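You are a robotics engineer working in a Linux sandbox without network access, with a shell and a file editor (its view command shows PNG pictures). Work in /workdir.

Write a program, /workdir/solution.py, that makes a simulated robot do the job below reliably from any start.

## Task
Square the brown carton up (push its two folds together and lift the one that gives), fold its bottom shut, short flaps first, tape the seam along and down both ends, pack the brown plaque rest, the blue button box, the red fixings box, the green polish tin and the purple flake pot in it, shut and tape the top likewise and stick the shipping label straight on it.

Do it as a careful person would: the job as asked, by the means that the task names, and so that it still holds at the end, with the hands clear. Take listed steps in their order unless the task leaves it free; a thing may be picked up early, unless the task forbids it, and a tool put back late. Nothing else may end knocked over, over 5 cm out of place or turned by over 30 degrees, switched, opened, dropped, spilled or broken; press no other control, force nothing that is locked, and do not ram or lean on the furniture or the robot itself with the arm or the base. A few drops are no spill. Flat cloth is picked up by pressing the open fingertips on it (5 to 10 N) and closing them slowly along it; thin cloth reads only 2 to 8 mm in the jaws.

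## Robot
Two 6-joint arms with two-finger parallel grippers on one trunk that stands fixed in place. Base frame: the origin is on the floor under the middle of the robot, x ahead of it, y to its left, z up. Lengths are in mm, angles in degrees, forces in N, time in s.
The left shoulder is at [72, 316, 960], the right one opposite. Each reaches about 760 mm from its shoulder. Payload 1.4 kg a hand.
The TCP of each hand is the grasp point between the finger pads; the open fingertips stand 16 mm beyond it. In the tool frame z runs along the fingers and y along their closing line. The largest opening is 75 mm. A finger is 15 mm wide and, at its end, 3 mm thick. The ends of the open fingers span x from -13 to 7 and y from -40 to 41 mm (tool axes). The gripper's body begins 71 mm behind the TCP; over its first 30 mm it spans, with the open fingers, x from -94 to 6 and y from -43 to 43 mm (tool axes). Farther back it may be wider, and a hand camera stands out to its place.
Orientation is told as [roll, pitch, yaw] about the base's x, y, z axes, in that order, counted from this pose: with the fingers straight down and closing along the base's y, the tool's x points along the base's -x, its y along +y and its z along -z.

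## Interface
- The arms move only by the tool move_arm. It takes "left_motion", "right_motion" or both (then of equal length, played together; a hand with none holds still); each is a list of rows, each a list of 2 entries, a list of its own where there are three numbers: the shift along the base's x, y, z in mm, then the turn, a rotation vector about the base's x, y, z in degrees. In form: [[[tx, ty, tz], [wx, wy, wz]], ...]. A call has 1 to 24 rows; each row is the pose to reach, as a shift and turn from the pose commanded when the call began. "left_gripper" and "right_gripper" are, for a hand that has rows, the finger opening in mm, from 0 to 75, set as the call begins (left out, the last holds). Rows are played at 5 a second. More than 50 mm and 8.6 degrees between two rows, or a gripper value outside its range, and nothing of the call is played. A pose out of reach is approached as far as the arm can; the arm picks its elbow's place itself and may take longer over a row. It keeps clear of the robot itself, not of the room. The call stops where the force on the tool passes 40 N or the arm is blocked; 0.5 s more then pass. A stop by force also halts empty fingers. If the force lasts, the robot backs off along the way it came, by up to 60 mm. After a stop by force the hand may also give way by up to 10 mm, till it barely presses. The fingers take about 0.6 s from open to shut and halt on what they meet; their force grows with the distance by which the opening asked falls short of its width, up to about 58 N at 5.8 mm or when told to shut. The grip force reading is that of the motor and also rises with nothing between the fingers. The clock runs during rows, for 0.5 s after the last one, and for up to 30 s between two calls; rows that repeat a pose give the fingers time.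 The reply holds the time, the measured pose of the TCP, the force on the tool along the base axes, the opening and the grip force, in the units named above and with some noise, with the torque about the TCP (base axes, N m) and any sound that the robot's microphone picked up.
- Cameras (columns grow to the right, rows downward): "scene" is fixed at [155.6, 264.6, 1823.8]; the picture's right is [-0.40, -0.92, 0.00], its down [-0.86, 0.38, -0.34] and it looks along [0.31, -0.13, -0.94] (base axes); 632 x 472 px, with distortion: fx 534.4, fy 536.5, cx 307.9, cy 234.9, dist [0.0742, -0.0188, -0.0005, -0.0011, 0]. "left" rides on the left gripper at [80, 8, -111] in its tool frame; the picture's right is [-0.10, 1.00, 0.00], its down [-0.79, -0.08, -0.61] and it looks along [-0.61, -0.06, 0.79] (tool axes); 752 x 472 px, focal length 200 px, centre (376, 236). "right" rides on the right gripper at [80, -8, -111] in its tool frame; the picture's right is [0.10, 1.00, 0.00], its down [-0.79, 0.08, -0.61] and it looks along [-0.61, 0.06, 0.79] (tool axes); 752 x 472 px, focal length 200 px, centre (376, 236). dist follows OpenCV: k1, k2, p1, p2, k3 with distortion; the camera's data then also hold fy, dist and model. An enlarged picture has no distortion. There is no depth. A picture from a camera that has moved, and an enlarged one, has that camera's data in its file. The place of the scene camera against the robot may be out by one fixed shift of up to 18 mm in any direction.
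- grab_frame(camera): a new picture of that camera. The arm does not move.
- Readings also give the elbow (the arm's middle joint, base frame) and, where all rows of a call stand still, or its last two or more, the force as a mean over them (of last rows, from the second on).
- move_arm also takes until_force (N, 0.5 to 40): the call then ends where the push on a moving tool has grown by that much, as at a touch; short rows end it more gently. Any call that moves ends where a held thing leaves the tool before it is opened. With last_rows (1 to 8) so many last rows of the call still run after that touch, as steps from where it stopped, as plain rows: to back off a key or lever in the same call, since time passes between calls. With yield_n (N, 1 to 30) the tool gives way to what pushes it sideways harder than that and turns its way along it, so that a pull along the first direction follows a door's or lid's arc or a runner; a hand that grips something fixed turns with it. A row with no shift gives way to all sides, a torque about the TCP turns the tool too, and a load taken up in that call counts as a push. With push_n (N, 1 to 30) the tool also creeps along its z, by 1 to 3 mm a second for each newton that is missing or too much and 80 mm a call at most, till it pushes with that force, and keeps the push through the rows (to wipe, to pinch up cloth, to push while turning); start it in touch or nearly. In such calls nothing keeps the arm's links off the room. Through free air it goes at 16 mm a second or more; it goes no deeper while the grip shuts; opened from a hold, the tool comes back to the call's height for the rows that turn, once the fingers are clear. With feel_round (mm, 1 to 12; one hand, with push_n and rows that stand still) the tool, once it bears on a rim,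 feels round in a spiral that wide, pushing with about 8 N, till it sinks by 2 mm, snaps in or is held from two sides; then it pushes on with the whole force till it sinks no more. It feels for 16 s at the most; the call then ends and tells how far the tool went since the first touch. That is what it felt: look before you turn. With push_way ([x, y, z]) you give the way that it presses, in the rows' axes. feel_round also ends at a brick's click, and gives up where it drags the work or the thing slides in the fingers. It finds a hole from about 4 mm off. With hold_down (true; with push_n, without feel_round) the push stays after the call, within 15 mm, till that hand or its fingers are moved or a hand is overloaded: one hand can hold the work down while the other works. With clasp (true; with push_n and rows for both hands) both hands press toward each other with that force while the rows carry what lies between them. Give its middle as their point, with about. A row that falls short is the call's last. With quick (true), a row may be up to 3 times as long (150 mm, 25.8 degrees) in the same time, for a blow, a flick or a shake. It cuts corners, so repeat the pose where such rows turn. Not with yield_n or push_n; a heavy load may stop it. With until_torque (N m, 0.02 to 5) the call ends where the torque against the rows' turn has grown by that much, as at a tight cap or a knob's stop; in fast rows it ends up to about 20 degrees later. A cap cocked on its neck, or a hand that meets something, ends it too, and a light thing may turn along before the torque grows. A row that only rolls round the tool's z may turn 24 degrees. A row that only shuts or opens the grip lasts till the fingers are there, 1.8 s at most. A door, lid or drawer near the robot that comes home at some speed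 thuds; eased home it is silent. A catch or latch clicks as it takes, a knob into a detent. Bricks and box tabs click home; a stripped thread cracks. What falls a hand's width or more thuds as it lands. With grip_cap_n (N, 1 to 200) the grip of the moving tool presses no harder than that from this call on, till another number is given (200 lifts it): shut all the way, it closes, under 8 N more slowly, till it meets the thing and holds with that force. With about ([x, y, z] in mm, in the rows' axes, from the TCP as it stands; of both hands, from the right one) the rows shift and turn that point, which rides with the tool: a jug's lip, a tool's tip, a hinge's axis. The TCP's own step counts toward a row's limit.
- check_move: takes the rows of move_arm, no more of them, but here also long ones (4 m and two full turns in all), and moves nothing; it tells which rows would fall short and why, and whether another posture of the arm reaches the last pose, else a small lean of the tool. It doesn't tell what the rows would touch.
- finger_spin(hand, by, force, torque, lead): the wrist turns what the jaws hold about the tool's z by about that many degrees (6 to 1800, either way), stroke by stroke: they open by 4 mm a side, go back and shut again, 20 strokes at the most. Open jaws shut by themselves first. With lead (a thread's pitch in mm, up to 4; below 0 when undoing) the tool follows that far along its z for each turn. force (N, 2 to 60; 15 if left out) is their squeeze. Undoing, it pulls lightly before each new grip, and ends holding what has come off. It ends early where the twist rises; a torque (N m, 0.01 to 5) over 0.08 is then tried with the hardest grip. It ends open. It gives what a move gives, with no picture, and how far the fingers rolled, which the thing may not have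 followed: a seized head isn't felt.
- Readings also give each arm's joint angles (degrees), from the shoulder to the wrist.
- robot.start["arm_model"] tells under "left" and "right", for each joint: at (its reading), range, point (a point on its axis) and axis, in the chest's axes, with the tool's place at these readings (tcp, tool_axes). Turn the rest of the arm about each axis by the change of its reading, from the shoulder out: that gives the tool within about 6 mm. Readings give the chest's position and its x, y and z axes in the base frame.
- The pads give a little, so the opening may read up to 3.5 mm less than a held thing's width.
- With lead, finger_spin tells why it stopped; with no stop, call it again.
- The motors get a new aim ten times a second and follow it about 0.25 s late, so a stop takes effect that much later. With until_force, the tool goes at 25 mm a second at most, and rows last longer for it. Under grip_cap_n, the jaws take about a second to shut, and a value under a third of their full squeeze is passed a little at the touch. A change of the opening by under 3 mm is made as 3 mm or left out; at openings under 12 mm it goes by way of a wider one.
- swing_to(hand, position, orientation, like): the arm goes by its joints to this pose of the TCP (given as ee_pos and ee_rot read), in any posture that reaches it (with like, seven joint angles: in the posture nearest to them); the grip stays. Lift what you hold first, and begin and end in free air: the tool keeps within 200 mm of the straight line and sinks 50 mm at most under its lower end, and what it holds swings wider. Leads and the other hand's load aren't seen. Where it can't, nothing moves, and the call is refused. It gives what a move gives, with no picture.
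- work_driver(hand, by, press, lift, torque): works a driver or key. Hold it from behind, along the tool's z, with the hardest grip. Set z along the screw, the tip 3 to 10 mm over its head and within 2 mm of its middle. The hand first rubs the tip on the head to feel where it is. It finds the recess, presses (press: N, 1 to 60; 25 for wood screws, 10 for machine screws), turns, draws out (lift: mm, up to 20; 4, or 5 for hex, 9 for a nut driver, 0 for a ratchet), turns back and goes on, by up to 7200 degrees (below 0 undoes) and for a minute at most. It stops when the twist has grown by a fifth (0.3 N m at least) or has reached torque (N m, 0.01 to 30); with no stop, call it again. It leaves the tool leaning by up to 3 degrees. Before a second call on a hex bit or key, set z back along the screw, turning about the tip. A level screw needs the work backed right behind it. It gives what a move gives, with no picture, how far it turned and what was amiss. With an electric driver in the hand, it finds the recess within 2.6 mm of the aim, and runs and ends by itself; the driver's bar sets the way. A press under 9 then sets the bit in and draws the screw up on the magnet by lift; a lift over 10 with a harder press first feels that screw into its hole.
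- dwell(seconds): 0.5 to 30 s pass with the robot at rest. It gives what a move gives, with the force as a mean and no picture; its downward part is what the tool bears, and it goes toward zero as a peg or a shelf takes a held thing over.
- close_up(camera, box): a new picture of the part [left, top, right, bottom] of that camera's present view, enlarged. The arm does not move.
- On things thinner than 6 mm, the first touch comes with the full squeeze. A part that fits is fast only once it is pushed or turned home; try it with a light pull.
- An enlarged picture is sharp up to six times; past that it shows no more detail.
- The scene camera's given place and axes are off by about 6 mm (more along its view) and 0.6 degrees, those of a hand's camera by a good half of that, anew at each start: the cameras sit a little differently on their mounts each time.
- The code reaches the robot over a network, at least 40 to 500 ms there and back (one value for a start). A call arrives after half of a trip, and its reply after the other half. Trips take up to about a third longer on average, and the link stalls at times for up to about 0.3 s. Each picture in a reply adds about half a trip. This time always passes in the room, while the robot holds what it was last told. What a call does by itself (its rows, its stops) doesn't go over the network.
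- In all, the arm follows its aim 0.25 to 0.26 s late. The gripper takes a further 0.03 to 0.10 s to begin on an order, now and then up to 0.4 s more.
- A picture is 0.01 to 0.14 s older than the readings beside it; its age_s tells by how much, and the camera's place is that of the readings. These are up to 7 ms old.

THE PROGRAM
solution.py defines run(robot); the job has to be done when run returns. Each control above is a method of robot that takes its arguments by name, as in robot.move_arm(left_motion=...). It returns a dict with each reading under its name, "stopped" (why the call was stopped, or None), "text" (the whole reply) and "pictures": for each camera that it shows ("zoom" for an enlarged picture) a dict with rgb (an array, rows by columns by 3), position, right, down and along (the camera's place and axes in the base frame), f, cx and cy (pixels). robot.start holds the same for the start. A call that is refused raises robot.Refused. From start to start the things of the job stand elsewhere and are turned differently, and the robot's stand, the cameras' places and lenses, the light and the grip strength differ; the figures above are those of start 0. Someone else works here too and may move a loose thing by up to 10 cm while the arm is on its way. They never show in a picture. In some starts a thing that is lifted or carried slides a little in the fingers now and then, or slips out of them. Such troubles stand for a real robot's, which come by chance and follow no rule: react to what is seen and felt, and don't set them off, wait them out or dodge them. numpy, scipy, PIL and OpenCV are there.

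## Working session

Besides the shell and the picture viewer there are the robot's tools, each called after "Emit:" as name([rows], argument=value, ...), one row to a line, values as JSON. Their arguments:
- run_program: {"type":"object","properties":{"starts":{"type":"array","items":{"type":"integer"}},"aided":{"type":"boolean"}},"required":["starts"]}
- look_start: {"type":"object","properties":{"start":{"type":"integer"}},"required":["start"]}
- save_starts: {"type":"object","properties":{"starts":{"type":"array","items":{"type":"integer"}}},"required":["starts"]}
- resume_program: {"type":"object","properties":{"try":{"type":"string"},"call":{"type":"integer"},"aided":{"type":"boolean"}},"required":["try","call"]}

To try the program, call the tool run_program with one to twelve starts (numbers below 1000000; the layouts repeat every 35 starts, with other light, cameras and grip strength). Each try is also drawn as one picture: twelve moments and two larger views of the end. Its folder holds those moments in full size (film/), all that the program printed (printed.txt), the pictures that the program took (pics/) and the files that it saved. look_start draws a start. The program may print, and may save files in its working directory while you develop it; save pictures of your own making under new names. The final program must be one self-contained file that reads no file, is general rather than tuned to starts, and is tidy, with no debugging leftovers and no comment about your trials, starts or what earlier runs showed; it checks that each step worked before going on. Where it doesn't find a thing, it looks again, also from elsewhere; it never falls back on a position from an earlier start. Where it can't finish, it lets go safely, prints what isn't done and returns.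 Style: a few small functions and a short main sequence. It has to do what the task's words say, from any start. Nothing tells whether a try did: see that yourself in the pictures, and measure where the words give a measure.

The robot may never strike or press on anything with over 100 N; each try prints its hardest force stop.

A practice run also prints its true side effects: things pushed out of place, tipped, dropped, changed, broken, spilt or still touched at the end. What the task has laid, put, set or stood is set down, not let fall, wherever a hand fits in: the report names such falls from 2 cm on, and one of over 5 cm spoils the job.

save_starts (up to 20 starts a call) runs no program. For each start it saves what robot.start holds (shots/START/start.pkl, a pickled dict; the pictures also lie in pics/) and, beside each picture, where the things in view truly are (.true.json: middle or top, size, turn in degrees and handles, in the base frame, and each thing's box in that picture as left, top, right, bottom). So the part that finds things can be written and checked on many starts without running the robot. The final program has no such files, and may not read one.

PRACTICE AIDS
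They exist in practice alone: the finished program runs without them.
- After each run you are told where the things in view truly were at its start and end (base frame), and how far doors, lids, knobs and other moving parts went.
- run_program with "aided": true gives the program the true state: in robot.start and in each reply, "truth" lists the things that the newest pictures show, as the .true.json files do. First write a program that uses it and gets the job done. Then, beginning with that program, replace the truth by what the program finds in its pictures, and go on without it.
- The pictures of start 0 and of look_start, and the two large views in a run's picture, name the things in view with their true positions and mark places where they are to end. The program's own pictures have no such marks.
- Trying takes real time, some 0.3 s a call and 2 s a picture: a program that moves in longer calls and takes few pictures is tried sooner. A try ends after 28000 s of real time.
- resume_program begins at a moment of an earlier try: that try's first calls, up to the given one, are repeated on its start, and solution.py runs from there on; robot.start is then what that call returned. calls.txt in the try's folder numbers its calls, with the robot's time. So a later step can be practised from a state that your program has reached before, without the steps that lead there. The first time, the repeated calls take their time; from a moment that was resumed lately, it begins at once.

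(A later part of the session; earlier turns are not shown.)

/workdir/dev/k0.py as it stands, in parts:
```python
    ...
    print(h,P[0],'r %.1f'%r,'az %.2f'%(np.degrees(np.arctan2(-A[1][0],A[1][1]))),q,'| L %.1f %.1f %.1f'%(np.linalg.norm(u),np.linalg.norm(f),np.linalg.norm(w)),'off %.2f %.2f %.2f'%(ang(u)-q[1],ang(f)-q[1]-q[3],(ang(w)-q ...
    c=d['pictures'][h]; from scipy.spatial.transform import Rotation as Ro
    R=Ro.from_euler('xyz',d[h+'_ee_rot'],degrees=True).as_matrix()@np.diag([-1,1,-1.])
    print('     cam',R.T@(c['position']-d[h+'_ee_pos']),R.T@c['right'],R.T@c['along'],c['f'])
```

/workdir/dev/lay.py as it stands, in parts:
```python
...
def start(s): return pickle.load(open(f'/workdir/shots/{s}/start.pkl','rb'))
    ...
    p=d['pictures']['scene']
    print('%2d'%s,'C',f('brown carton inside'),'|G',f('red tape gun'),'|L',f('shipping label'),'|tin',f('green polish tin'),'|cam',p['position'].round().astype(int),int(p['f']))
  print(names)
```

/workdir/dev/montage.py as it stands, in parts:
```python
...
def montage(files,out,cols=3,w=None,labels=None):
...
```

View /workdir/runs/004_start2/film.png

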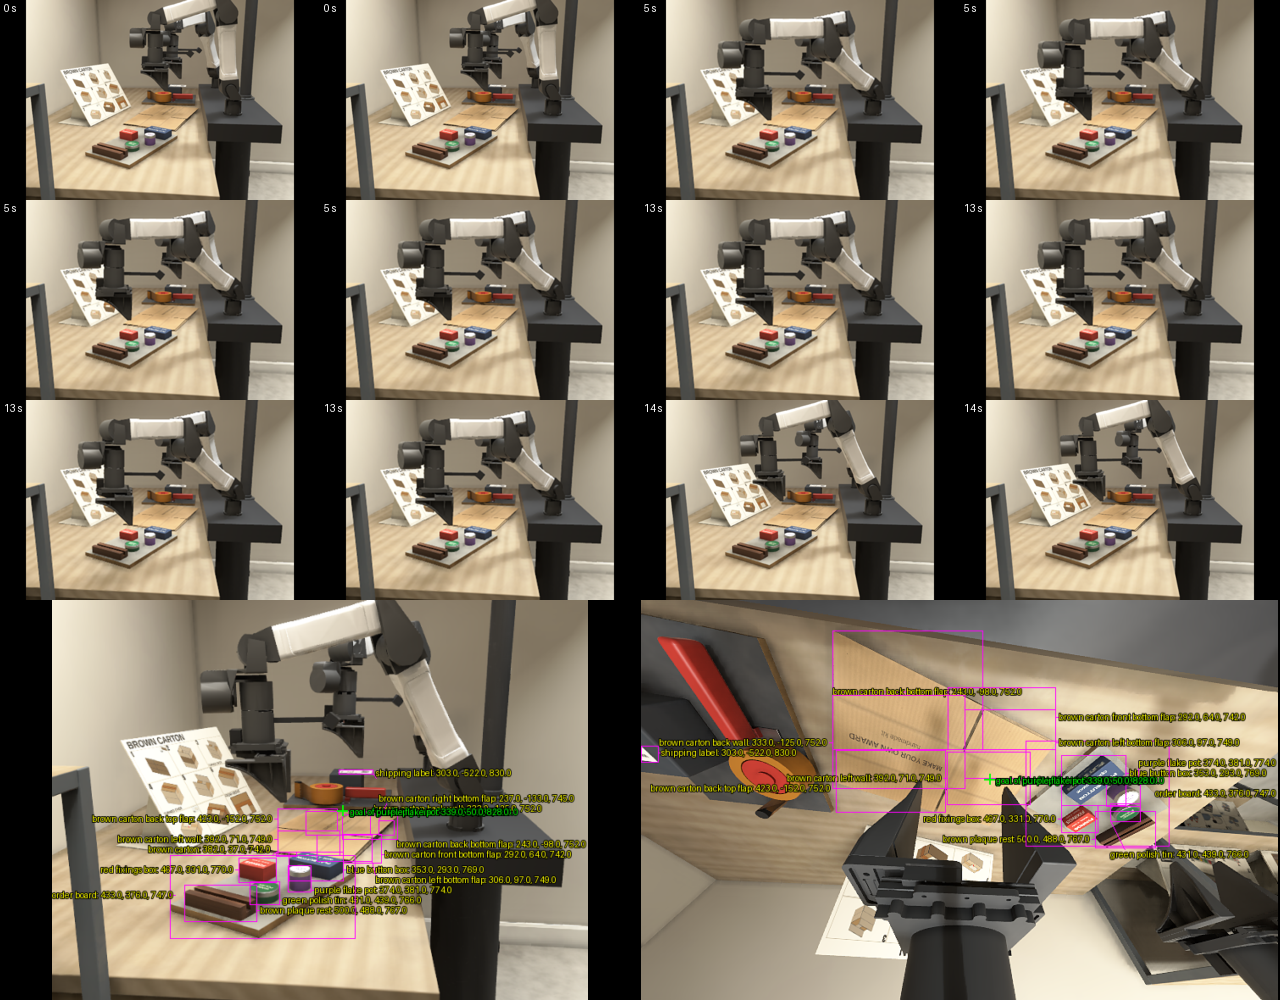

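```bash
cd /workdir; cat > dev/kin.py <<'E'
import numpy as np
from scipy.spatial.transform import Rotation
np.set_printoptions(precision=1,suppress=True,linewidth=170)
X,Y,Z=np.eye(3)
DOWN=np.diag([-1.,1.,-1.])
SIGN={'left':1.,'right':-1.}
LIMITS=np.array([[-148,173],[-88,118],[2,175],[-88,88],[2,178],[-118,118.]])
def rot(axis,deg):
    a=np.asarray(axis,float); return Rotation.from_rotvec(a/np.linalg.norm(a)*np.radians(deg)).as_matrix()
def rotv(v): return Rotation.from_rotvec(np.radians(v)).as_matrix()
def logv(R): return np.degrees(Rotation.from_matrix(R).as_rotvec())
def unit(v):
    v=np.asarray(v,float); return v/np.linalg.norm(v)
def V(*a): return np.array(a,float)
def from_rpy(e): return Rotation.from_euler('xyz',e,degrees=True).as_matrix()@DOWN
def to_rpy(R): return Rotation.from_matrix(R@DOWN).as_euler('xyz',degrees=True)
def frame(z,x=None,y=None):
    z=unit(z)
    if x is None: x=np.cross(y,z)
    x=unit(np.asarray(x,float)-z*(z@np.asarray(x,float)))
    return np.column_stack([x,np.cross(z,x),z])
def _rx(a): c,s=np.cos(a),np.sin(a); return np.array([[1,0,0],[0,c,-s],[0,s,c]])
def _ry(a): c,s=np.cos(a),np.sin(a); return np.array([[c,0,s],[0,1,0],[-s,0,c]])
def _rz(a): c,s=np.cos(a),np.sin(a); return np.array([[c,-s,0],[s,c,0],[0,0,1]])
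def fk(side,q,full=False):
    s=SIGN[side]; q=np.radians(q)
    p0=V(60,300*s,960); R=_rz(-s*q[0]); p1=p0+20*R[:,0]; a=R[:,1]
    p2=p1+264*(R@_ry(q[1]))[:,2]
    p3=p2+252.25*(R@_ry(q[1]+q[2]-np.radians(13.765)))[:,2]
    R=R@_ry(q[1]+q[2]+q[3]); p4=p3+74*R[:,2]; a5=-s*R[:,0]
    R=R@_rx(-s*(q[4]-np.pi/2))@_rz(-s*q[5])
    p=p4+R@V(44,0,166.3)
    if full: return p,R,np.array([p0,p1,p2,p3,p4,p4]),np.array([-s*Z,a,a,a,a5,-s*R[:,2]])
    return p,R
def ik(side,p,R):
    """joint angles and margin to the nearest limit (deg); reach shortfall counts as negative margin"""
    s=SIGN[side]; w=p-R@V(44,0,166.3)-V(60,300*s,960)
    az=np.arctan2(w[1],w[0]); M=_rz(-az)@R; z=M[:,2]
    pitch=np.arctan2(z[0],z[2])
    if pitch<-0.5: pitch+=2*np.pi
    b=-np.arcsin(np.clip(z[1],-1,1)); N=_rx(-b)@_ry(-pitch)@M; c=np.arctan2(N[1,0],N[0,0])
    r=np.hypot(w[0],w[1])-20-74*np.sin(pitch); h=w[2]-74*np.cos(pitch); d=np.hypot(r,h)
    e=np.arccos(np.clip((d*d-264**2-252.25**2)/(2*264*252.25),-1,1))
    q2=np.arctan2(r,h)-np.arctan2(252.25*np.sin(e),264+252.25*np.cos(e)); q3=e+np.radians(13.765)
    q=np.degrees([-s*az,q2,q3,pitch-q2-q3,np.pi/2-s*b,-s*c])
    return q,min((q-LIMITS[:,0]).min(),(LIMITS[:,1]-q).min(),516.25-d)
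def six(q): return np.array(q)[[0,1,3,4,5,6]]
if __name__=='__main__':
    from lay import start
    for s in (0,3):
        d=start(s)
        for h in SIGN:
            q=six(d[h+'_joint angles']); p,R=fk(h,q); print(p-d[h+'_ee_pos'],to_rpy(R)-d[h+'_ee_rot'],ik(h,p,R)[0]-q)
    q=V(20,30,80,-20,40,70); print(ik('left',*fk('left',q)),ik('right',*fk('right',q)))
E
cat > dev/xlib.py <<'E'
import pickle,time,os
from kin import *
class Bot:
    def __init__(s,robot):
        s.r=robot; s.last=robot.start; s.n=0; s.shots=[]
        if 'left_ee_pos' not in s.last: s.last=robot.dwell(seconds=0.5); s.n+=1
        s.cmd={h:s.pose(h) for h in SIGN}; s.scene=None
        if 'scene' in robot.start.get('pictures',{}): s.scene=robot.start['pictures']['scene']
    def resume(s,tr,call):
        st=pickle.load(open(f'/workdir/runs/{tr}/state.pkl','rb')); s.cmd=st['cmd'][call]; s.scene=st['scene']; s.n+=call; s.hist=st['cmd']
    hist={}
    def call(s,name,**k):
        s.n+=1
        r=getattr(s.r,name)(**k)
        if 'left_ee_pos' in r: s.last=r
        return r
    def mark(s,label=''):
        s.hist[s.n]=dict(s.cmd); pickle.dump(dict(cmd=s.hist,scene=s.scene),open('state.pkl','wb'))
        if label: print('== call',s.n,'t',s.last['time'],label)
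    def pose(s,h): return np.array(s.last[h+'_ee_pos']),from_rpy(s.last[h+'_ee_rot'])
    def q(s,h): return six(s.last[h+'_joint angles'])
    def force(s,h): return np.array(s.last[h+'_wrist_force'])
    def swing(s,h,p,R):
        q,m=ik(h,np.array(p,float),R)
        r=s.call('swing_to',hand=h,position=[float(x) for x in p],orientation=[float(x) for x in to_rpy(R)],like=[float(x) for x in np.insert(q,2,0)])
        s.cmd[h]=(np.array(p,float),R)
        if r['stopped']: print('STOP swing',r['stopped']); s.cmd[h]=s.pose(h)
        s.mark(); return r
    def move(s,left=None,right=None,step=40,turn=8,lg=None,rg=None,hold=0,**kw):
        W={h:(w if isinstance(w,list) else [w]) for h,w in (('left',left),('right',right)) if w is not None}
        G={h:g for h,g in (('left',lg),('right',rg)) if g is not None}
        nw=max([len(w) for w in W.values()]+[1])
        for h in G: W.setdefault(h,[s.cmd[h]])
        for h in W: W[h]=W[h]+[W[h][-1]]*(nw-len(W[h]))
        path={h:[] for h in W}; cur={h:s.cmd[h] for h in W}
        for i in range(nw):
            D={h:(np.asarray(W[h][i][0],float)-cur[h][0],logv(W[h][i][1]@cur[h][1].T)) for h in W}
            n=max(1,int(np.ceil(max(max(np.linalg.norm(d)/step,np.linalg.norm(w)/turn) for d,w in D.values())-1e-6)))
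            for h in W:
                path[h]+=[(cur[h][0]+D[h][0]*k/n,rotv(D[h][1]*k/n)@cur[h][1]) for k in range(1,n+1)]; cur[h]=path[h][-1]
        for h in W:
            path[h]+=[path[h][-1]]*hold
            ms=[ik(h,*x) for x in path[h]]; w=min(ms,key=lambda a:a[1])
            if w[1]<1: print('  LIMIT',h,w)
        N=len(next(iter(path.values())))
        for a in range(0,N,24):
            args=dict(kw)
            for h in W:
                p0,R0=s.cmd[h]; args[h+'_motion']=[[(p-p0).tolist(),logv(R@R0.T).tolist()] for p,R in path[h][a:a+24]]
                if h in G and a==0: args[h+'_gripper']=float(G[h])
            r=s.call('move_arm',**args)
            for h in W: s.cmd[h]=path[h][min(a+24,N)-1]
            notes=[l for l in r['text'].split('\n') if not l.startswith(('left_','right_','time','chest')) and 'joints allow' not in l]
            if notes: print('  NOTE',s.n,notes)
            if r['stopped'] or 'out of reach' in r['text']:
                for h in W:
                    if r['stopped'] or h+' hand out of' in r['text']: s.cmd[h]=s.pose(h)
                if r['stopped']: break
        s.mark(); return r
    def rel(s,h,d,R=None): return (s.cmd[h][0]+np.asarray(d,float),s.cmd[h][1] if R is None else R)
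    def show(s,*hs):
        for h in hs or SIGN:
            p,R=s.pose(h); print('  ',s.n,h[0],'p',p,'e',p-s.cmd[h][0],'er',logv(R@s.cmd[h][1].T),'F',s.force(h),'w',s.last[h+'_width'])
    def _keep(s,r,cam,key,label):
        pic=dict(r['pictures'][key]); pic.update(cam=cam,n=s.n,label=label,truth=r.get('truth'),read={k:v for k,v in s.last.items() if k.startswith(('left','right'))},cmd=dict(s.cmd))
        if key=='scene': s.scene=pic
        os.makedirs('pk',exist_ok=True); pickle.dump(pic,open('pk/%03d_%s.pkl'%(s.n,label or cam),'wb')); s.mark(); return pic
    def grab(s,cam,label=''): return s._keep(s.call('grab_frame',camera=cam),cam,cam,label)
    def zoom(s,cam,box,label=''): return s._keep(s.call('close_up',camera=cam,box=[int(b) for b in box]),cam,'zoom',label)
    def look(s,p,half,label='',cam='scene'):
        if cam=='scene': c=s.scene; W,H=632,472
        else:
            hp,R=s.pose(cam); g=SIGN[cam]; W,H=752,472
            c=dict(position=hp+R@V(80,8*g,-111),right=R@V(-.1*g,.995,0),down=R@V(-.786,-.079*g,-.61),along=R@V(-.607,-.06*g,.79),f=200,cx=376,cy=236)
        d=np.array(p)-c['position']; z=d@c['along']
        u=c['cx']+c['f']*(d@c['right'])/z; v=c['cy']+c['f']*(d@c['down'])/z; h=min(half*c['f']/abs(z),H/2); w=h*W/H
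        u=np.clip(u,w,W-w); v=np.clip(v,h,H-h)
        return s.zoom(cam,[u-w,v-h,u+w,v+h],label)
def things(pic): return {x['name'].replace('brown carton ','').replace('brown carton','carton'):x for x in pic['truth']}
def carton(pic):
    T=things(pic); c=T.get('carton')
    out=' carton %s yaw %s tilt %s'%(c['centre'],c['yaw'],c['tilt']) if c else ' carton ?'
    out+=' |'+' '.join('%s=%d'%(''.join(w[0] for w in n.split()),x['now']) for n,x in sorted(T.items()) if 'now' in x)
    print(out); return T
E
cd dev; python3 kin.py; cd ..
cat > solution.py <<'E'
import sys; sys.path.insert(0,'/workdir/dev')
from xlib import *
def run(robot):
    b=Bot(robot); t0=time.time(); print('begin',t0)
    park={h:fk(h,V(-70,-20,100,70,90,0)) for h in SIGN}
    for h in SIGN: b.swing(h,*park[h])
    b.grab('scene')
    for p in ([450,0,750],[500,400,750],[450,-380,750]): b.look(p,230)
    rng=np.random.default_rng(1)
    for h in SIGN:
        n=0
        while n<24:
            p=V(rng.uniform(280,500),SIGN[h]*rng.uniform(-50,420),rng.uniform(900,1010))
            R=rotv([rng.uniform(-45,45),rng.uniform(-35,35),0])@rot(Z,rng.uniform(-120,120))@DOWN
            q,m=ik(h,p,R)
            cam=p+R@V(80,0,-111); al=R@V(-.61,0,.79)
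            if m<6 or al[2]>-.6 or cam[2]<930 or cam[0]<230: continue
            hit=cam+al*(745-cam[2])/al[2]
            if not(330<hit[0]<600 and abs(hit[1])<450): continue
            try: b.swing(h,p,R)
            except robot.Refused as e: print(e); continue
            b.call('dwell',seconds=0.5)
            b.show(h); b.grab(h); n+=1
        b.swing(h,*park[h])
    print('end',time.time(),time.time()-t0)
E
```

```text
[0.1 0.2 0.4] [ 0.1 -0.   0. ] [-0. -0.  0.  0.  0.  0.]
[0.4 0.1 0. ] [-0. -0.  0.] [ 0. -0.  0. -0.  0.  0.]
[-0.  -0.5  0.3] [ 0. -0.  0.] [-0. -0.  0. -0.  0.  0.]
[-0.2 -0.1 -0.2] [0.  0.1 0. ] [ 0.  0. -0. -0.  0.  0.]
(array([ 20.,  30.,  80., -20.,  40.,  70.]), np.float64(37.99999999999999)) (array([ 20.,  30.,  80., -20.,  40.,  70.]), np.float64(37.99999999999999))
```

Emit:
run_program(starts=[7,29,0], aided=true)

```text
start 7: the program ran to its end; ended at 128 s after 152 calls; force stops 0; side effects: none; picture: runs/005_start7/film.png
truly, at the start (base frame, mm): brown plaque rest middle [417.0, 362.0, 767.0], turned 134.0 degrees; brown carton inside top [372.0, 93.0, 828.0], turned -86.0 degrees; blue button box middle [620.0, 497.0, 769.0], turned 134.0 degrees; red fixings box middle [500.0, 499.0, 770.0], turned 134.0 degrees; green polish tin middle [498.0, 385.0, 766.0], turned 134.0 degrees; purple flake pot middle [571.0, 421.0, 774.0], turned 134.0 degrees; shipping label middle [414.0, -420.0, 830.0], turned -84.0 degrees; label feeder middle [440.0, -417.0, 792.0], turned -84.0 degrees; packing board middle [451.0, -343.0, 747.0], turned -84.0 degrees; red tape gun middle [440.0, -259.0, 784.0], turned 6.0 degrees; brown carton left bottom flap middle [324.0, 125.0, 749.0], turned to 0.0 degrees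 (shut 90.0, open 0.0); brown carton right bottom flap middle [343.0, -114.0, 745.0], turned to -0.0 degrees (shut 90.0, open 0.0); brown carton front bottom flap middle [323.0, 90.0, 742.0], turned to 0.0 degrees (shut 90.0, open 0.0); brown carton left wall middle [414.0, 132.0, 749.0], turned to 2.0 degrees (shut 90.0, open 0.0); brown carton back bottom flap middle [336.0, -80.0, 752.0], turned to 0.0 degrees (shut 90.0, open 0.0); brown carton right wall middle [432.0, -108.0, 745.0], turned to 2.0 degrees (shut 90.0, open 0.0)
truly, at the end (base frame, mm): brown plaque rest middle [417.0, 362.0, 767.0], turned 134.0 degrees; brown carton inside top [372.0, 93.0, 828.0], turned -86.0 degrees; blue button box middle [620.0, 497.0, 769.0], turned 134.0 degrees; red fixings box middle [500.0, 499.0, 770.0], turned 134.0 degrees; green polish tin middle [498.0, 385.0, 766.0], turned 134.0 degrees; purple flake pot middle [571.0, 421.0, 774.0], turned 134.0 degrees; shipping label middle [414.0, -420.0, 830.0], turned -84.0 degrees; label feeder middle [440.0, -417.0, 792.0], turned -84.0 degrees
truly, parts that move: brown carton left bottom flap turns from 90 (shut) to 0 (open) degrees: 0 at the start, 0 to 0 on the way, 0 at the end; brown carton right bottom flap turns from 90 (shut) to 0 (open) degrees: -0 at the start, -0 to -0 on the way, -0 at the end; brown carton front bottom flap turns from 90 (shut) to 0 (open) degrees: 0 at the start, 0 to 0 on the way, 0 at the end; brown carton left wall turns from 90 (shut) to 0 (open) degrees: 2 at the start, 2 to 2 on the way, 2 at the end; brown carton back bottom flap turns from 90 (shut) to 0 (open) degrees: 0 at the start, 0 to 0 on the way, 0 at the end; brown carton right wall turns from 90 (shut) to 0 (open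) degrees: 2 at the start, 2 to 2 on the way, 2 at the end; brown carton back wall turns from 90 (shut) to 0 (open) degrees: 178 at the start, 178 to 178 on the way, 178 at the end; brown carton back top flap turns from 90 (shut) to 0 (open) degrees: 0 at the start, 0 to 0 on the way, 0 at the end
er [ 0.3 -0.7 -0.3] F [-0.4  0.2 -0.4] w 75.0
   77 l p [328.9 231.  958. ] e [ 0.7 -0.7 -0.3] er [-0.6  0.1  0.3] F [ 1.7 -0.6  0.2] w 75.0
   81 r p [ 309.8 -177.2  939.5] e [ 0.6 -0.1  0.1] er [-0.  -0.5 -0.3] F [-3.6 -0.7 -0.3] w 75.0
   84 r p [374.8 -82.3 970.2] e [ 0.  -1.3 -1.5] er [-0.4 -0.8  0.5] F [-4.1 -0.6 -0.9] w 75.0
   87 r p [ 347.9 -288.   901.2] e [-1.4  0.2 -2.7] er [ 0.5  0.4 -0.4] F [ 1.5  1.6 -1.2] w 75.0
   90 r p [ 347.4 -114.9  919.9] e [-0.3 -1.6 -1.1] er [-0.2 -0.8  0.5] F [-2.8  0.  -0.7] w 75.0
   93 r p [ 336.8 -402.7  942.2] e [-1.3  1.3 -1.5] er [ 0.6  0.3 -0.4] F [2.6 0.2 0.3] w 75.0
   96 r p [ 495.3 -345.4  903.2] e [ 1.5 -1.7  2.1] er [-0.5 -0.7 -0.4] F [-1.2 -1.4  1. ] w 75.0
   99 r p [ 400.9 -270.2  932.8] e [-2.3 -0.9 -2.3] er [-0.5  0.7  0.4] F [ 0.6 -0.1 -0.1] w 75.0
   102 r p [ 330.7 -249.1  957.7] e [-1.7  1.  -0.3] er [ 0.4  0.8 -0.4] F [2.  0.  1.3] w 75.0
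   105 r p [468.7 -96.3 923.5] e [0.2 1.9 0.6] er [ 0.6  0.1 -0.3] F [-4.1 -2.7 -2.1] w 75.0
   108 r p [304.1 -28.5 974.3] e [ 0.4 -2.1 -2.3] er [-0.6 -0.1  0.1] F [2.8 0.7 0. ] w 75.0
   111 r p [ 331.8 -377.2  928.8] e [ 0.4 -2.3 -2. ] er [-0.9  0.3 -0.2] F [ 1.3 -0.5  0.6] w 75.0
   114 r p [ 313.1 -156.9  946.7] e [-1.1  0.5  0.5] er [0.5 0.2 0.2] F [ 2.   0.1 -0.5] w 75.0
   117 r p [ 295.4 -124.3  943.2] e [-2.3  0.1 -1.2] er [-0.   0.5 -0.2] F [2.2 1.8 0.5] w 75.0
   120 r p [ 387.5 -402.7  916.4] e [ 0.6 -1.2  0.6] er [-0.5 -0.4 -0.1] F [-3.5  0.4  0.6] w 75.0
   123 r p [ 395.3 -357.1  905.5] e [-2.1 -0.9 -2.4] er [-0.5  0.7  0.1] F [ 1.8 -0.2  0.1] w 75.0
   126 r p [ 314.4 -325.4  924.8] e [2.1 1.6 0.5] er [ 0.6 -0.3 -0.3] F [ 0.7 -0.5  0.6] w 75.0
   129 r p [ 366.6 -336.3  943.2] e [-1.7  0.8 -1.4] er [ 0.7  0.5 -0.1] F [1.3 0.3 0.2] w 75.0
   132 r p [454.1 -37.7 991.4] e [0.4 2.1 0.9] er [ 0.5 -0.2  0.5] F [-2.5 -2.8 -1.1] w 75.0
   135 r p [ 369.5 -174.4  983.8] e [-1.1 -1.  -2.5] er [-0.7  0.3  0.3] F [-0.9  0.7 -0.1] w 75.0
   138 r p [ 418.5 -224.2 1009.7] e [1.2 1.6 0.8] er [ 0.7 -0.2 -0.1] F [-1.5 -0.1 -1.8] w 75.0
   141 r p [ 378.4 -229.1  999.2] e [ 1.   1.7 -0.7] er [0.6 0.  0.4] F [ 0.1 -0.6 -0.5] w 75.0
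   144 r p [ 324.4 -191.2  934.7] e [-1.6 -1.6 -0.5] er [-0.7  0.4 -0.4] F [1.7 1.2 1. ] w 75.0
   147 r p [ 457.9 -271.6  970. ] e [-3.1 -1.4 -3. ] er [-0.6  0.9 -0.5] F [ 0.5  0.  -1.4] w 75.0
   150 r p [394.  -59.  925.2] e [ 1.3 -1.3 -0.6] er [-0.3 -1.2  0.4] F [-3.3 -0.9 -0.1] w 75.0
end 1798100853.072217 109.80569458007812

start 29: the program ran to its end; ended at 155 s after 152 calls; force stops 0; side effects: none; picture: runs/005_start29/film.png
truly, at the start (base frame, mm): brown carton middle [428.0, 80.0, 742.0], turned -85.0 degrees; brown plaque rest middle [417.0, 469.0, 767.0], turned 58.0 degrees; brown carton inside top [383.0, 76.0, 828.0], turned -85.0 degrees; blue button box middle [598.0, 305.0, 769.0], turned 58.0 degrees; red fixings box middle [570.0, 422.0, 770.0], turned 58.0 degrees; green polish tin middle [460.0, 396.0, 766.0], turned 58.0 degrees; purple flake pot middle [512.0, 334.0, 774.0], turned 58.0 degrees; shipping label middle [463.0, -480.0, 830.0], turned -92.0 degrees; label feeder middle [489.0, -481.0, 792.0], turned -92.0 degrees; packing board middle [510.0, -410.0, 747.0], turned -92.0 degrees; red tape gun middle [511.0, -325.0, 784.0], turned -2.0 degrees; brown carton right bottom flap middle [357.0, -133.0, 745.0], turned to -0.0 degrees (shut 90.0, open 0.0); brown carton back bottom flap middle [350.0, -98.0, 752.0], turned to 0.0 degrees (shut 90.0, open 0.0); brown carton right wall middle [447.0, -125.0, 745.0], turned to 2.0 degrees (shut 90.0, open 0.0); brown carton back wall middle [444.0, -89.0, 752.0], turned to 178.0 degrees (shut 90.0, open 0.0); order board middle [522.0, 392.0, 747.0], turned 58.0 degrees
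truly, at the end (base frame, mm): brown plaque rest middle [417.0, 469.0, 767.0], turned 58.0 degrees; brown carton inside top [383.0, 76.0, 828.0], turned -85.0 degrees; blue button box middle [598.0, 305.0, 769.0], turned 58.0 degrees; red fixings box middle [570.0, 422.0, 770.0], turned 58.0 degrees; green polish tin middle [460.0, 396.0, 766.0], turned 58.0 degrees; purple flake pot middle [512.0, 334.0, 774.0], turned 58.0 degrees; shipping label middle [463.0, -480.0, 830.0], turned -92.0 degrees
truly, parts that move: brown carton right bottom flap turns from 90 (shut) to 0 (open) degrees: -0 at the start, -0 to -0 on the way, -0 at the end; brown carton back bottom flap turns from 90 (shut) to 0 (open) degrees: 0 at the start, 0 to 0 on the way, 0 at the end; brown carton right wall turns from 90 (shut) to 0 (open) degrees: 2 at the start, 2 to 2 on the way, 2 at the end; brown carton back wall turns from 90 (shut) to 0 (open) degrees: 178 at the start, 178 to 178 on the way, 178 at the end; brown carton back top flap turns from 90 (shut) to 0 (open) degrees: 0 at the start, 0 to 0 on the way, 0 at the end; brown carton left top flap turns from 90 (shut) to 0 (open) degrees: 0 at the start, 0 to 0 on the way, 0 at the end; brown carton left wall turns from 90 (shut) to 0 (open) degrees: 2 at the start, 2 to 2 on the way, 2 at the end; brown carton front top flap turns from 90 (shut) to 0 (open) degrees: 0 at the start, 0 to 0 on the way, 0 at the end
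 0.3 -0.7 -0.4] F [-2.6 -0.1 -1.2] w 74.9
   77 l p [327.6 230.5 958.4] e [-0.6 -1.2  0.1] er [-0.4  0.4  0.5] F [-1.2  0.  -0.9] w 74.9
   81 r p [ 309.8 -177.4  939.5] e [ 0.6 -0.3  0.1] er [-0.1 -0.4 -0.4] F [-2.4 -0.5 -0.9] w 74.9
   84 r p [374.3 -82.5 969.4] e [-0.5 -1.5 -2.3] er [-0.5 -0.2  0.4] F [3.4 0.9 0.7] w 74.9
   87 r p [ 347.9 -287.3  901.3] e [-1.4  0.9 -2.6] er [ 0.8  0.5 -0.4] F [ 1.5  2.  -1.5] w 74.9
   90 r p [ 348.5 -114.8  919.1] e [ 0.8 -1.5 -1.9] er [-0.3 -1.   0.5] F [ 0.1 -0.2 -0.4] w 74.9
   93 r p [ 337.1 -402.3  942.1] e [-1.   1.7 -1.6] er [ 0.9  0.3 -0.4] F [2.2 0.1 0.6] w 74.9
   96 r p [ 494.6 -345.3  902.8] e [ 0.8 -1.6  1.7] er [-0.6 -0.5 -0.7] F [-0.5 -1.2  0.2] w 74.9
   99 r p [ 401.8 -270.5  932.8] e [-1.4 -1.2 -2.3] er [-0.6  0.5  0.5] F [ 2.9 -1.6 -0.1] w 74.9
   102 r p [ 331.2 -248.5  957.7] e [-1.2  1.6 -0.3] er [ 0.6  0.4 -0.4] F [1.8 1.1 0.9] w 74.9
   105 r p [468.  -96.9 922.8] e [-0.5  1.3 -0.1] er [ 0.4  0.1 -0.6] F [2.6 0.9 0.8] w 74.9
   108 r p [304.4 -28.8 974.1] e [ 0.7 -2.4 -2.5] er [-0.8 -0.3  0.2] F [3.6 1.2 0.9] w 74.9
   111 r p [ 331.4 -376.9  929.3] e [-0.  -2.  -1.5] er [-0.7  0.2 -0. ] F [-1.   1.8  0.5] w 74.9
   114 r p [ 313.4 -156.5  946.5] e [-0.8  0.9  0.3] er [0.5 0.2 0.3] F [2.4 0.5 0.4] w 74.9
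   117 r p [ 295.6 -123.8  943.8] e [-2.1  0.6 -0.6] er [ 0.1  0.6 -0.4] F [1.3 1.6 0.3] w 74.9
   120 r p [ 387.2 -402.6  917. ] e [ 0.3 -1.1  1.2] er [-0.7 -0.2 -0.4] F [-4.5 -0.1 -0.3] w 74.9
   123 r p [ 395.5 -357.1  905.8] e [-1.9 -0.9 -2.1] er [-0.5  0.5  0.3] F [ 1.3 -0.9 -0.4] w 74.9
   126 r p [ 314.  -325.3  924. ] e [ 1.7  1.7 -0.3] er [ 0.5 -0.2 -0.5] F [ 2.4  0.1 -0.8] w 74.9
   129 r p [ 365.8 -335.9  942.3] e [-2.5  1.2 -2.3] er [ 0.7  0.7 -0.5] F [-1.5 -1.5 -0.5] w 74.9
   132 r p [454.5 -38.6 991.8] e [0.8 1.2 1.3] er [ 0.2 -0.2  0.5] F [-3.1 -3.8 -1.5] w 74.9
   135 r p [ 370.5 -174.5  984.2] e [-0.1 -1.1 -2.1] er [-0.8  0.2 -0. ] F [ 1.6 -1.4  0.7] w 74.9
   138 r p [ 417.9 -224.1 1008.5] e [ 0.6  1.7 -0.4] er [ 1.  -0.1 -0.3] F [-2.4 -1.4 -1.4] w 74.9
   141 r p [ 377.6 -229.4  999.7] e [ 0.2  1.4 -0.2] er [0.6 0.4 0.6] F [-2.6 -1.5 -1. ] w 74.9
   144 r p [ 325.7 -191.1  934.3] e [-0.3 -1.5 -0.9] er [-0.8  0.5 -0.5] F [2.9 1.  1.1] w 74.9
   147 r p [ 459.1 -272.2  971.3] e [-1.9 -2.  -1.7] er [-0.4  0.7 -0.7] F [-0.7 -0.3 -1.1] w 74.9
   150 r p [393.7 -59.3 925.1] e [ 1.  -1.6 -0.7] er [-0.4 -0.9  0.7] F [-3.7 -0.8 -0.6] w 74.9
end 1798100866.9695265 119.81440758705139

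start 0: the program ran to its end; ended at 148 s after 152 calls; force stops 0; side effects: none; picture: runs/005_start0/film.png
truly, at the start (base frame, mm): brown plaque rest middle [454.0, 527.0, 767.0], turned 67.0 degrees; brown carton inside top [442.0, 133.0, 828.0], turned -90.0 degrees; blue button box middle [656.0, 390.0, 769.0], turned 67.0 degrees; red fixings box middle [612.0, 502.0, 770.0], turned 67.0 degrees; green polish tin middle [507.0, 460.0, 766.0], turned 67.0 degrees; purple flake pot middle [567.0, 407.0, 774.0], turned 67.0 degrees; shipping label middle [465.0, -407.0, 830.0], turned -88.0 degrees; brown carton back bottom flap middle [394.0, -38.0, 752.0], turned to 0.0 degrees (shut 90.0, open 0.0); brown carton front bottom flap middle [393.0, 132.0, 742.0], turned to 0.0 degrees (shut 90.0, open 0.0); brown carton left bottom flap middle [396.0, 168.0, 749.0], turned to 0.0 degrees (shut 90.0, open 0.0); brown carton back wall middle [488.0, -37.0, 752.0], turned to 178.0 degrees (shut 90.0, open 0.0); brown carton left wall middle [486.0, 168.0, 749.0], turned to 2.0 degrees (shut 90.0, open 0.0); brown carton back top flap middle [582.0, -36.0, 752.0], turned to 0.0 degrees (shut 90.0, open 0.0); red tape gun middle [502.0, -248.0, 784.0], turned 2.0 degrees; brown carton front top flap middle [580.0, 134.0, 742.0], turned to 0.0 degrees (shut 90.0, open 0.0); brown carton left top flap middle [576.0, 169.0, 749.0], turned to 0.0 degrees (shut 90.0, open 0.0)
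truly, at the end (base frame, mm): brown plaque rest middle [454.0, 527.0, 767.0], turned 67.0 degrees; brown carton inside top [442.0, 133.0, 828.0], turned -90.0 degrees; blue button box middle [656.0, 390.0, 769.0], turned 67.0 degrees; red fixings box middle [612.0, 502.0, 770.0], turned 67.0 degrees; green polish tin middle [507.0, 460.0, 766.0], turned 67.0 degrees; purple flake pot middle [567.0, 407.0, 774.0], turned 67.0 degrees; shipping label middle [465.0, -407.0, 830.0], turned -88.0 degrees
truly, parts that move: brown carton back bottom flap turns from 90 (shut) to 0 (open) degrees: 0 at the start, 0 to 0 on the way, 0 at the end; brown carton front bottom flap turns from 90 (shut) to 0 (open) degrees: 0 at the start, 0 to 0 on the way, 0 at the end; brown carton left bottom flap turns from 90 (shut) to 0 (open) degrees: 0 at the start, 0 to 0 on the way, 0 at the end; brown carton back wall turns from 90 (shut) to 0 (open) degrees: 178 at the start, 178 to 178 on the way, 178 at the end; brown carton left wall turns from 90 (shut) to 0 (open) degrees: 2 at the start, 2 to 2 on the way, 2 at the end; brown carton back top flap turns from 90 (shut) to 0 (open) degrees: 0 at the start, 0 to 0 on the way, 0 at the end; brown carton front top flap turns from 90 (shut) to 0 (open) degrees: 0 at the start, 0 to 0 on the way, 0 at the end; brown carton left top flap turns from 90 (shut) to 0 (open) degrees: 0 at the start, 0 to 0 on the way, 0 at the end
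 0.5 -0.7 -0.3] F [-3.7  1.2  0.1] w 74.9
   77 l p [328.1 231.1 958.4] e [-0.1 -0.6  0.1] er [-0.3  0.5  0.3] F [ 2.  -0.1  0.3] w 74.9
   81 r p [ 309.7 -176.6  939.6] e [0.5 0.5 0.2] er [-0.  -0.2 -0.7] F [-2.8 -0.6 -1.2] w 74.9
   84 r p [375.1 -82.4 970.4] e [ 0.3 -1.4 -1.3] er [-0.2 -0.9  0.5] F [-3.  -0.5 -0.9] w 74.9
   87 r p [ 347.5 -288.2  900.9] e [-1.8  0.  -3. ] er [ 0.6  0.4 -0.3] F [ 1.2  0.  -0.9] w 74.9
   90 r p [ 348.3 -114.5  919.5] e [ 0.6 -1.2 -1.5] er [-0.1 -0.8  0.6] F [-3.4 -0.3 -0.6] w 74.9
   93 r p [ 336.7 -402.3  942.4] e [-1.4  1.7 -1.3] er [ 0.5  0.5 -0.4] F [ 1.1 -0.4  0. ] w 74.9
   96 r p [ 494.6 -345.3  902.9] e [ 0.8 -1.6  1.8] er [-0.4 -0.3 -0.4] F [-4.8  0.1 -2.2] w 74.9
   99 r p [ 401.3 -269.7  932.9] e [-1.9 -0.4 -2.2] er [-0.6  0.2  0.6] F [ 2.8 -1.3 -0.5] w 74.9
   102 r p [ 331.3 -249.2  958.1] e [-1.1  0.9  0.1] er [ 0.7  0.5 -0.4] F [ 2.3 -0.4  0.9] w 74.9
   105 r p [468.5 -96.9 923.8] e [0.  1.3 0.9] er [ 0.7 -0.2 -0.6] F [-4.2 -3.1 -1.2] w 74.9
   108 r p [304.  -28.8 974.6] e [ 0.3 -2.4 -2. ] er [-0.8 -0.   0.1] F [3.  1.2 0.8] w 74.9
   111 r p [ 331.6 -377.1  929.9] e [ 0.2 -2.2 -0.9] er [-0.8 -0.  -0.3] F [-0.5  0.3  0.8] w 74.9
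   114 r p [ 312.8 -156.3  946.2] e [-1.4  1.1  0. ] er [0.4 0.3 0.3] F [ 2.3  0.3 -0.2] w 74.9
   117 r p [ 295.4 -124.1  943.3] e [-2.3  0.3 -1.1] er [ 0.   0.8 -0.5] F [1.9 1.5 0.8] w 74.9
   120 r p [ 387.1 -402.7  916.5] e [ 0.2 -1.2  0.7] er [-0.5 -0.4 -0.3] F [-3.9  1.1 -0.6] w 74.9
   123 r p [ 395.2 -356.9  906.2] e [-2.2 -0.7 -1.7] er [-0.3  0.6  0.4] F [ 1.7 -1.2 -0.9] w 74.9
   126 r p [ 313.9 -325.2  924.6] e [1.6 1.8 0.3] er [ 0.7 -0.3 -0.3] F [1.3 1.  0.9] w 74.9
   129 r p [ 365.8 -336.3  942.4] e [-2.5  0.8 -2.2] er [ 0.7  0.6 -0.3] F [-2.  -0.5 -0.4] w 74.9
   132 r p [454.2 -37.8 991.9] e [0.5 2.  1.4] er [ 0.3 -0.4  0.6] F [-1.2 -2.5 -1.3] w 74.9
   135 r p [ 369.8 -174.4  984. ] e [-0.8 -1.  -2.3] er [-0.7  0.3  0.4] F [ 2.2 -1.  -0.1] w 74.9
   138 r p [ 418.4 -224.5 1009.3] e [1.1 1.3 0.4] er [ 0.9 -0.3 -0.2] F [-2.6 -0.4 -1.5] w 74.9
   141 r p [ 377.6 -229.5  999.5] e [ 0.2  1.3 -0.4] er [0.5 0.2 0.5] F [ 0.1 -0.2  1.8] w 74.9
   144 r p [ 324.7 -191.2  934.7] e [-1.3 -1.6 -0.5] er [-0.7  0.6 -0.5] F [1.9 0.4 0.6] w 74.9
   147 r p [ 458.8 -271.4  971.2] e [-2.2 -1.2 -1.8] er [-0.2  0.6 -0.6] F [-0.7 -0.4 -1.5] w 74.9
   150 r p [393.7 -58.7 925.3] e [ 1.  -1.  -0.5] er [-0.3 -1.1  0.7] F [-4.2 -1.3 -0.3] w 74.9
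end 1798100865.1994133 119.74920868873596
```

```bash
cd /workdir; cat > dev/vis.py <<'E'
import numpy as np, cv2, pickle, glob
from kin import *
def cam_R(c):
    R=np.column_stack([c['right'],c['down'],c['along']]); u,_,vt=np.linalg.svd(R); return u@vt
def project(c,P,R=None,t=None):
    R=cam_R(c) if R is None else R; t=c['position'] if t is None else t
    d=(np.asarray(P,float)-t)@R; z=np.maximum(d[...,2],1e-3); x=d[...,0]/z; y=d[...,1]/z
    if 'dist' in c:
        k1,k2,p1,p2,k3=c['dist']; r=np.minimum(x*x+y*y,1.5); g=1+k1*r+k2*r*r+k3*r**3
        x,y=x*g+2*p1*x*y+p2*(r+2*x*x),y*g+p1*(r+2*y*y)+2*p2*x*y
    return np.stack([c['cx']+c['f']*x,c['cy']+c.get('fy',c['f'])*y],-1)
def normalized(c,uv):
    K=np.array([[c['f'],0,c['cx']],[0,c.get('fy',c['f']),c['cy']],[0,0,1.]])
    n=cv2.undistortPoints(np.asarray(uv,float).reshape(-1,1,2),K,np.array(c.get('dist',np.zeros(5)),float)).reshape(-1,2)
    return np.c_[n,np.ones(len(n))]
def ortho(c,z,x=(100,900),y=(-700,700),res=1.,R=None,t=None):
    xs=np.arange(x[1],x[0],-res); ys=np.arange(y[1],y[0],-res)
    P=np.stack(np.broadcast_arrays(xs[:,None],ys[None,:],z),-1)
    uv=project(c,P,R,t).astype(np.float32)-.5
    return cv2.remap(c['rgb'],uv[...,0],uv[...,1],cv2.INTER_LINEAR),uv+.5
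def load(run,pat='*'): return [pickle.load(open(f,'rb')) for f in sorted(glob.glob(f'/workdir/runs/{run}/pk/{pat}.pkl'))]
E
python3 - <<'E'
import sys; sys.path.insert(0,'dev')
from vis import *; from montage import *
P=load('005_start7')
montage([Image.fromarray(P[i]['rgb']) for i in (4,5,6)]+[Image.fromarray(ortho(P[i],750)[0]) for i in (4,5,6,0,30,31)],'view/m1.png',3,600)
E
```

```text
(no output)
```

View /workdir/view/m1.png

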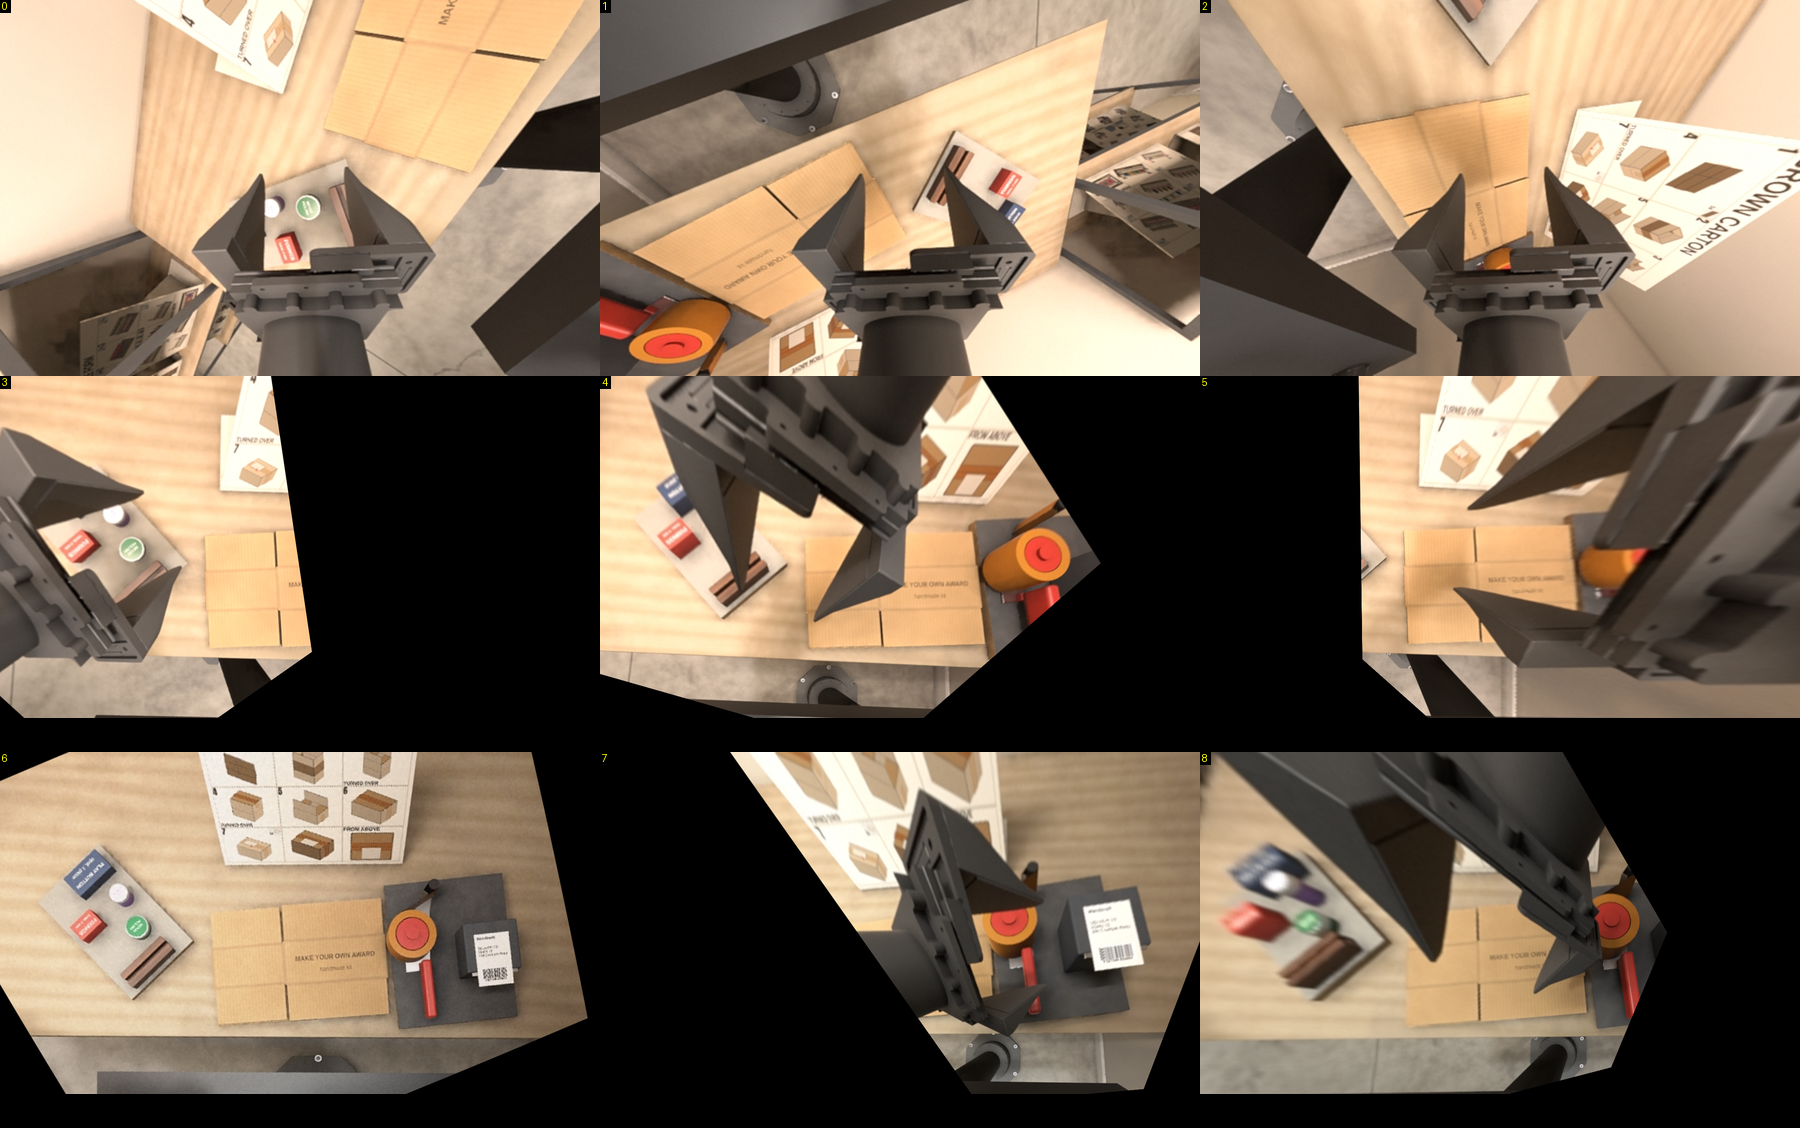

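```bash
cd /workdir; cat > dev/c1.py <<'E'
import sys; sys.path.insert(0,'/workdir/dev')
from vis import *
from scipy.optimize import least_squares
def shape(x,yawc):
    n=x['name']
    if n in('brown carton back wall','brown carton left wall'):
        x=dict(x,size=[240 if 'back' in n else 170,101,3],yaw=yawc)
    elif n not in ('brown plaque rest','blue button box','red fixings box','green polish tin','purple flake pot','shipping label','order board','packing board'): return None
    s=np.array(x['size'])/2
    if 'tin' in n or 'pot' in n:
        a=np.arange(24)*np.pi/12; P=np.array([[np.cos(t),np.sin(t),z] for t in a for z in(-1,1)])*s
    else: P=np.array([[i,j,k] for i in(-1,1) for j in(-1,1) for k in(-1,1)]*6)*s
    return P@rot(Z,x['yaw']).T+x['centre']
def data(run,h):
    D=[]
    Ps=load(run); T={x['name']:x for p in Ps for x in p['truth']}
    d=np.array(T['brown carton back wall']['pivot'])-T['brown carton left wall']['centre']; yawc=np.degrees(np.arctan2(d[1],d[0]))
    for p in Ps:
        if p['cam']!=h: continue
        S=[(shape(x,yawc),x['box']) for x in p['truth'] if 'box' in x]; S=[s for s in S if s[0] is not None]
        S=[s for s in S if ((s[0]-p['position'])@p['along']).min()>30]
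        if not S: continue
        B=np.array([s[1] for s in S],float); ok=(B>1)&(B<[750,470,750,470])
        D.append(dict(p=p,P=np.array([s[0] for s in S]),B=B,ok=ok,q=six(p['read'][h+'_joint angles']),tp=np.array(p['read'][h+'_ee_pos']),tR=from_rpy(p['read'][h+'_ee_rot']),cR=cam_R(p)))
    return D
def res(d,R,t):
    uv=project(d['p'],d['P'],R,t); return (np.c_[uv.min(1),uv.max(1)]-d['B'])[d['ok']]
if __name__=='__main__':
  np.set_printoptions(precision=2)
  for run in sys.argv[1:]:
    for h in SIGN:
        D=data(run,h)
        def model(x,mask):
            x=x*mask; out=[]
            for d in D:
                p0,R0=fk(h,d['q']); p1,R1=fk(h,d['q']+x[:6]); R1=R1; p1=p1+R1@x[9:12]+x[12:15]; R1=R1@rotv(x[6:9])
                dR=R1@R0.T; out.append(res(d,dR@d['cR'],p1+dR@(d['p']['position']-p0)))
            return np.concatenate(out)
        for name,mask in (('joints',[1]*6+[0]*9),('tool',[0]*6+[1]*6+[0]*3),('both',[1]*12+[0]*3),('all',[1]*15)):
            mask=np.array(mask); x=np.zeros(15)
            for fs in (8,2,.7): x=least_squares(lambda x:np.r_[model(x,mask),x*.05],x,loss='cauchy',f_scale=fs).x
            r=model(x,mask); print(run,h,name,'med %.2f in1 %.2f'%(np.median(abs(r)),np.mean(abs(r)<1)),x[mask>0])
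E
python3 dev/c1.py 005_start7 005_start29 005_start0
```

```text
Traceback (most recent call last):
  File "/workdir/dev/c1.py", line 41, in <module>
    for fs in (8,2,.7): x=least_squares(lambda x:np.r_[model(x,mask),x*.05],x,loss='cauchy',f_scale=fs).x
                          ~~~~~~~~~~~~~^^^^^^^^^^^^^^^^^^^^^^^^^^^^^^^^^^^^^^^^^^^^^^^^^^^^^^^^^^^^^^^^
  File "/workdir/dev/c1.py", line 41, in <lambda>
    for fs in (8,2,.7): x=least_squares(lambda x:np.r_[model(x,mask),x*.05],x,loss='cauchy',f_scale=fs).x
                                                       ~~~~~^^^^^^^^
  File "/workdir/dev/c1.py", line 38, in model
    return np.concatenate(out)
           ~~~~~~~~~~~~~~^^^^^
ValueError: need at least one array to concatenate
```

```bash
cd /workdir; python3 - <<'E'
import sys; sys.path.insert(0,'dev')
from vis import *
P=load('005_start7'); print(P[5]['truth'][:3])
E
ls runs/005_start7/pics | head
```

```text
[{'name': 'brown plaque rest', 'centre': [417.0, 362.0, 767.0], 'size': [130.0, 42.0, 24.0], 'yaw': 134.0, 'tilt': 0, 'foot_top_z': [755.0, 779.0]}, {'name': 'brown carton inside', 'top': [372.0, 93.0, 828.0], 'size': [228.0, 158.0], 'yaw': -86.0}, {'name': 'blue button box', 'centre': [620.0, 497.0, 769.0], 'size': [100.0, 56.0, 28.0], 'yaw': 134.0, 'tilt': 0, 'foot_top_z': [755.0, 783.0]}]
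000_left.json
000_left.png
000_right.json
000_right.png
000_scene.json
000_scene.png
003_scene.json
003_scene.png
004_zoom.json
004_zoom.png
```

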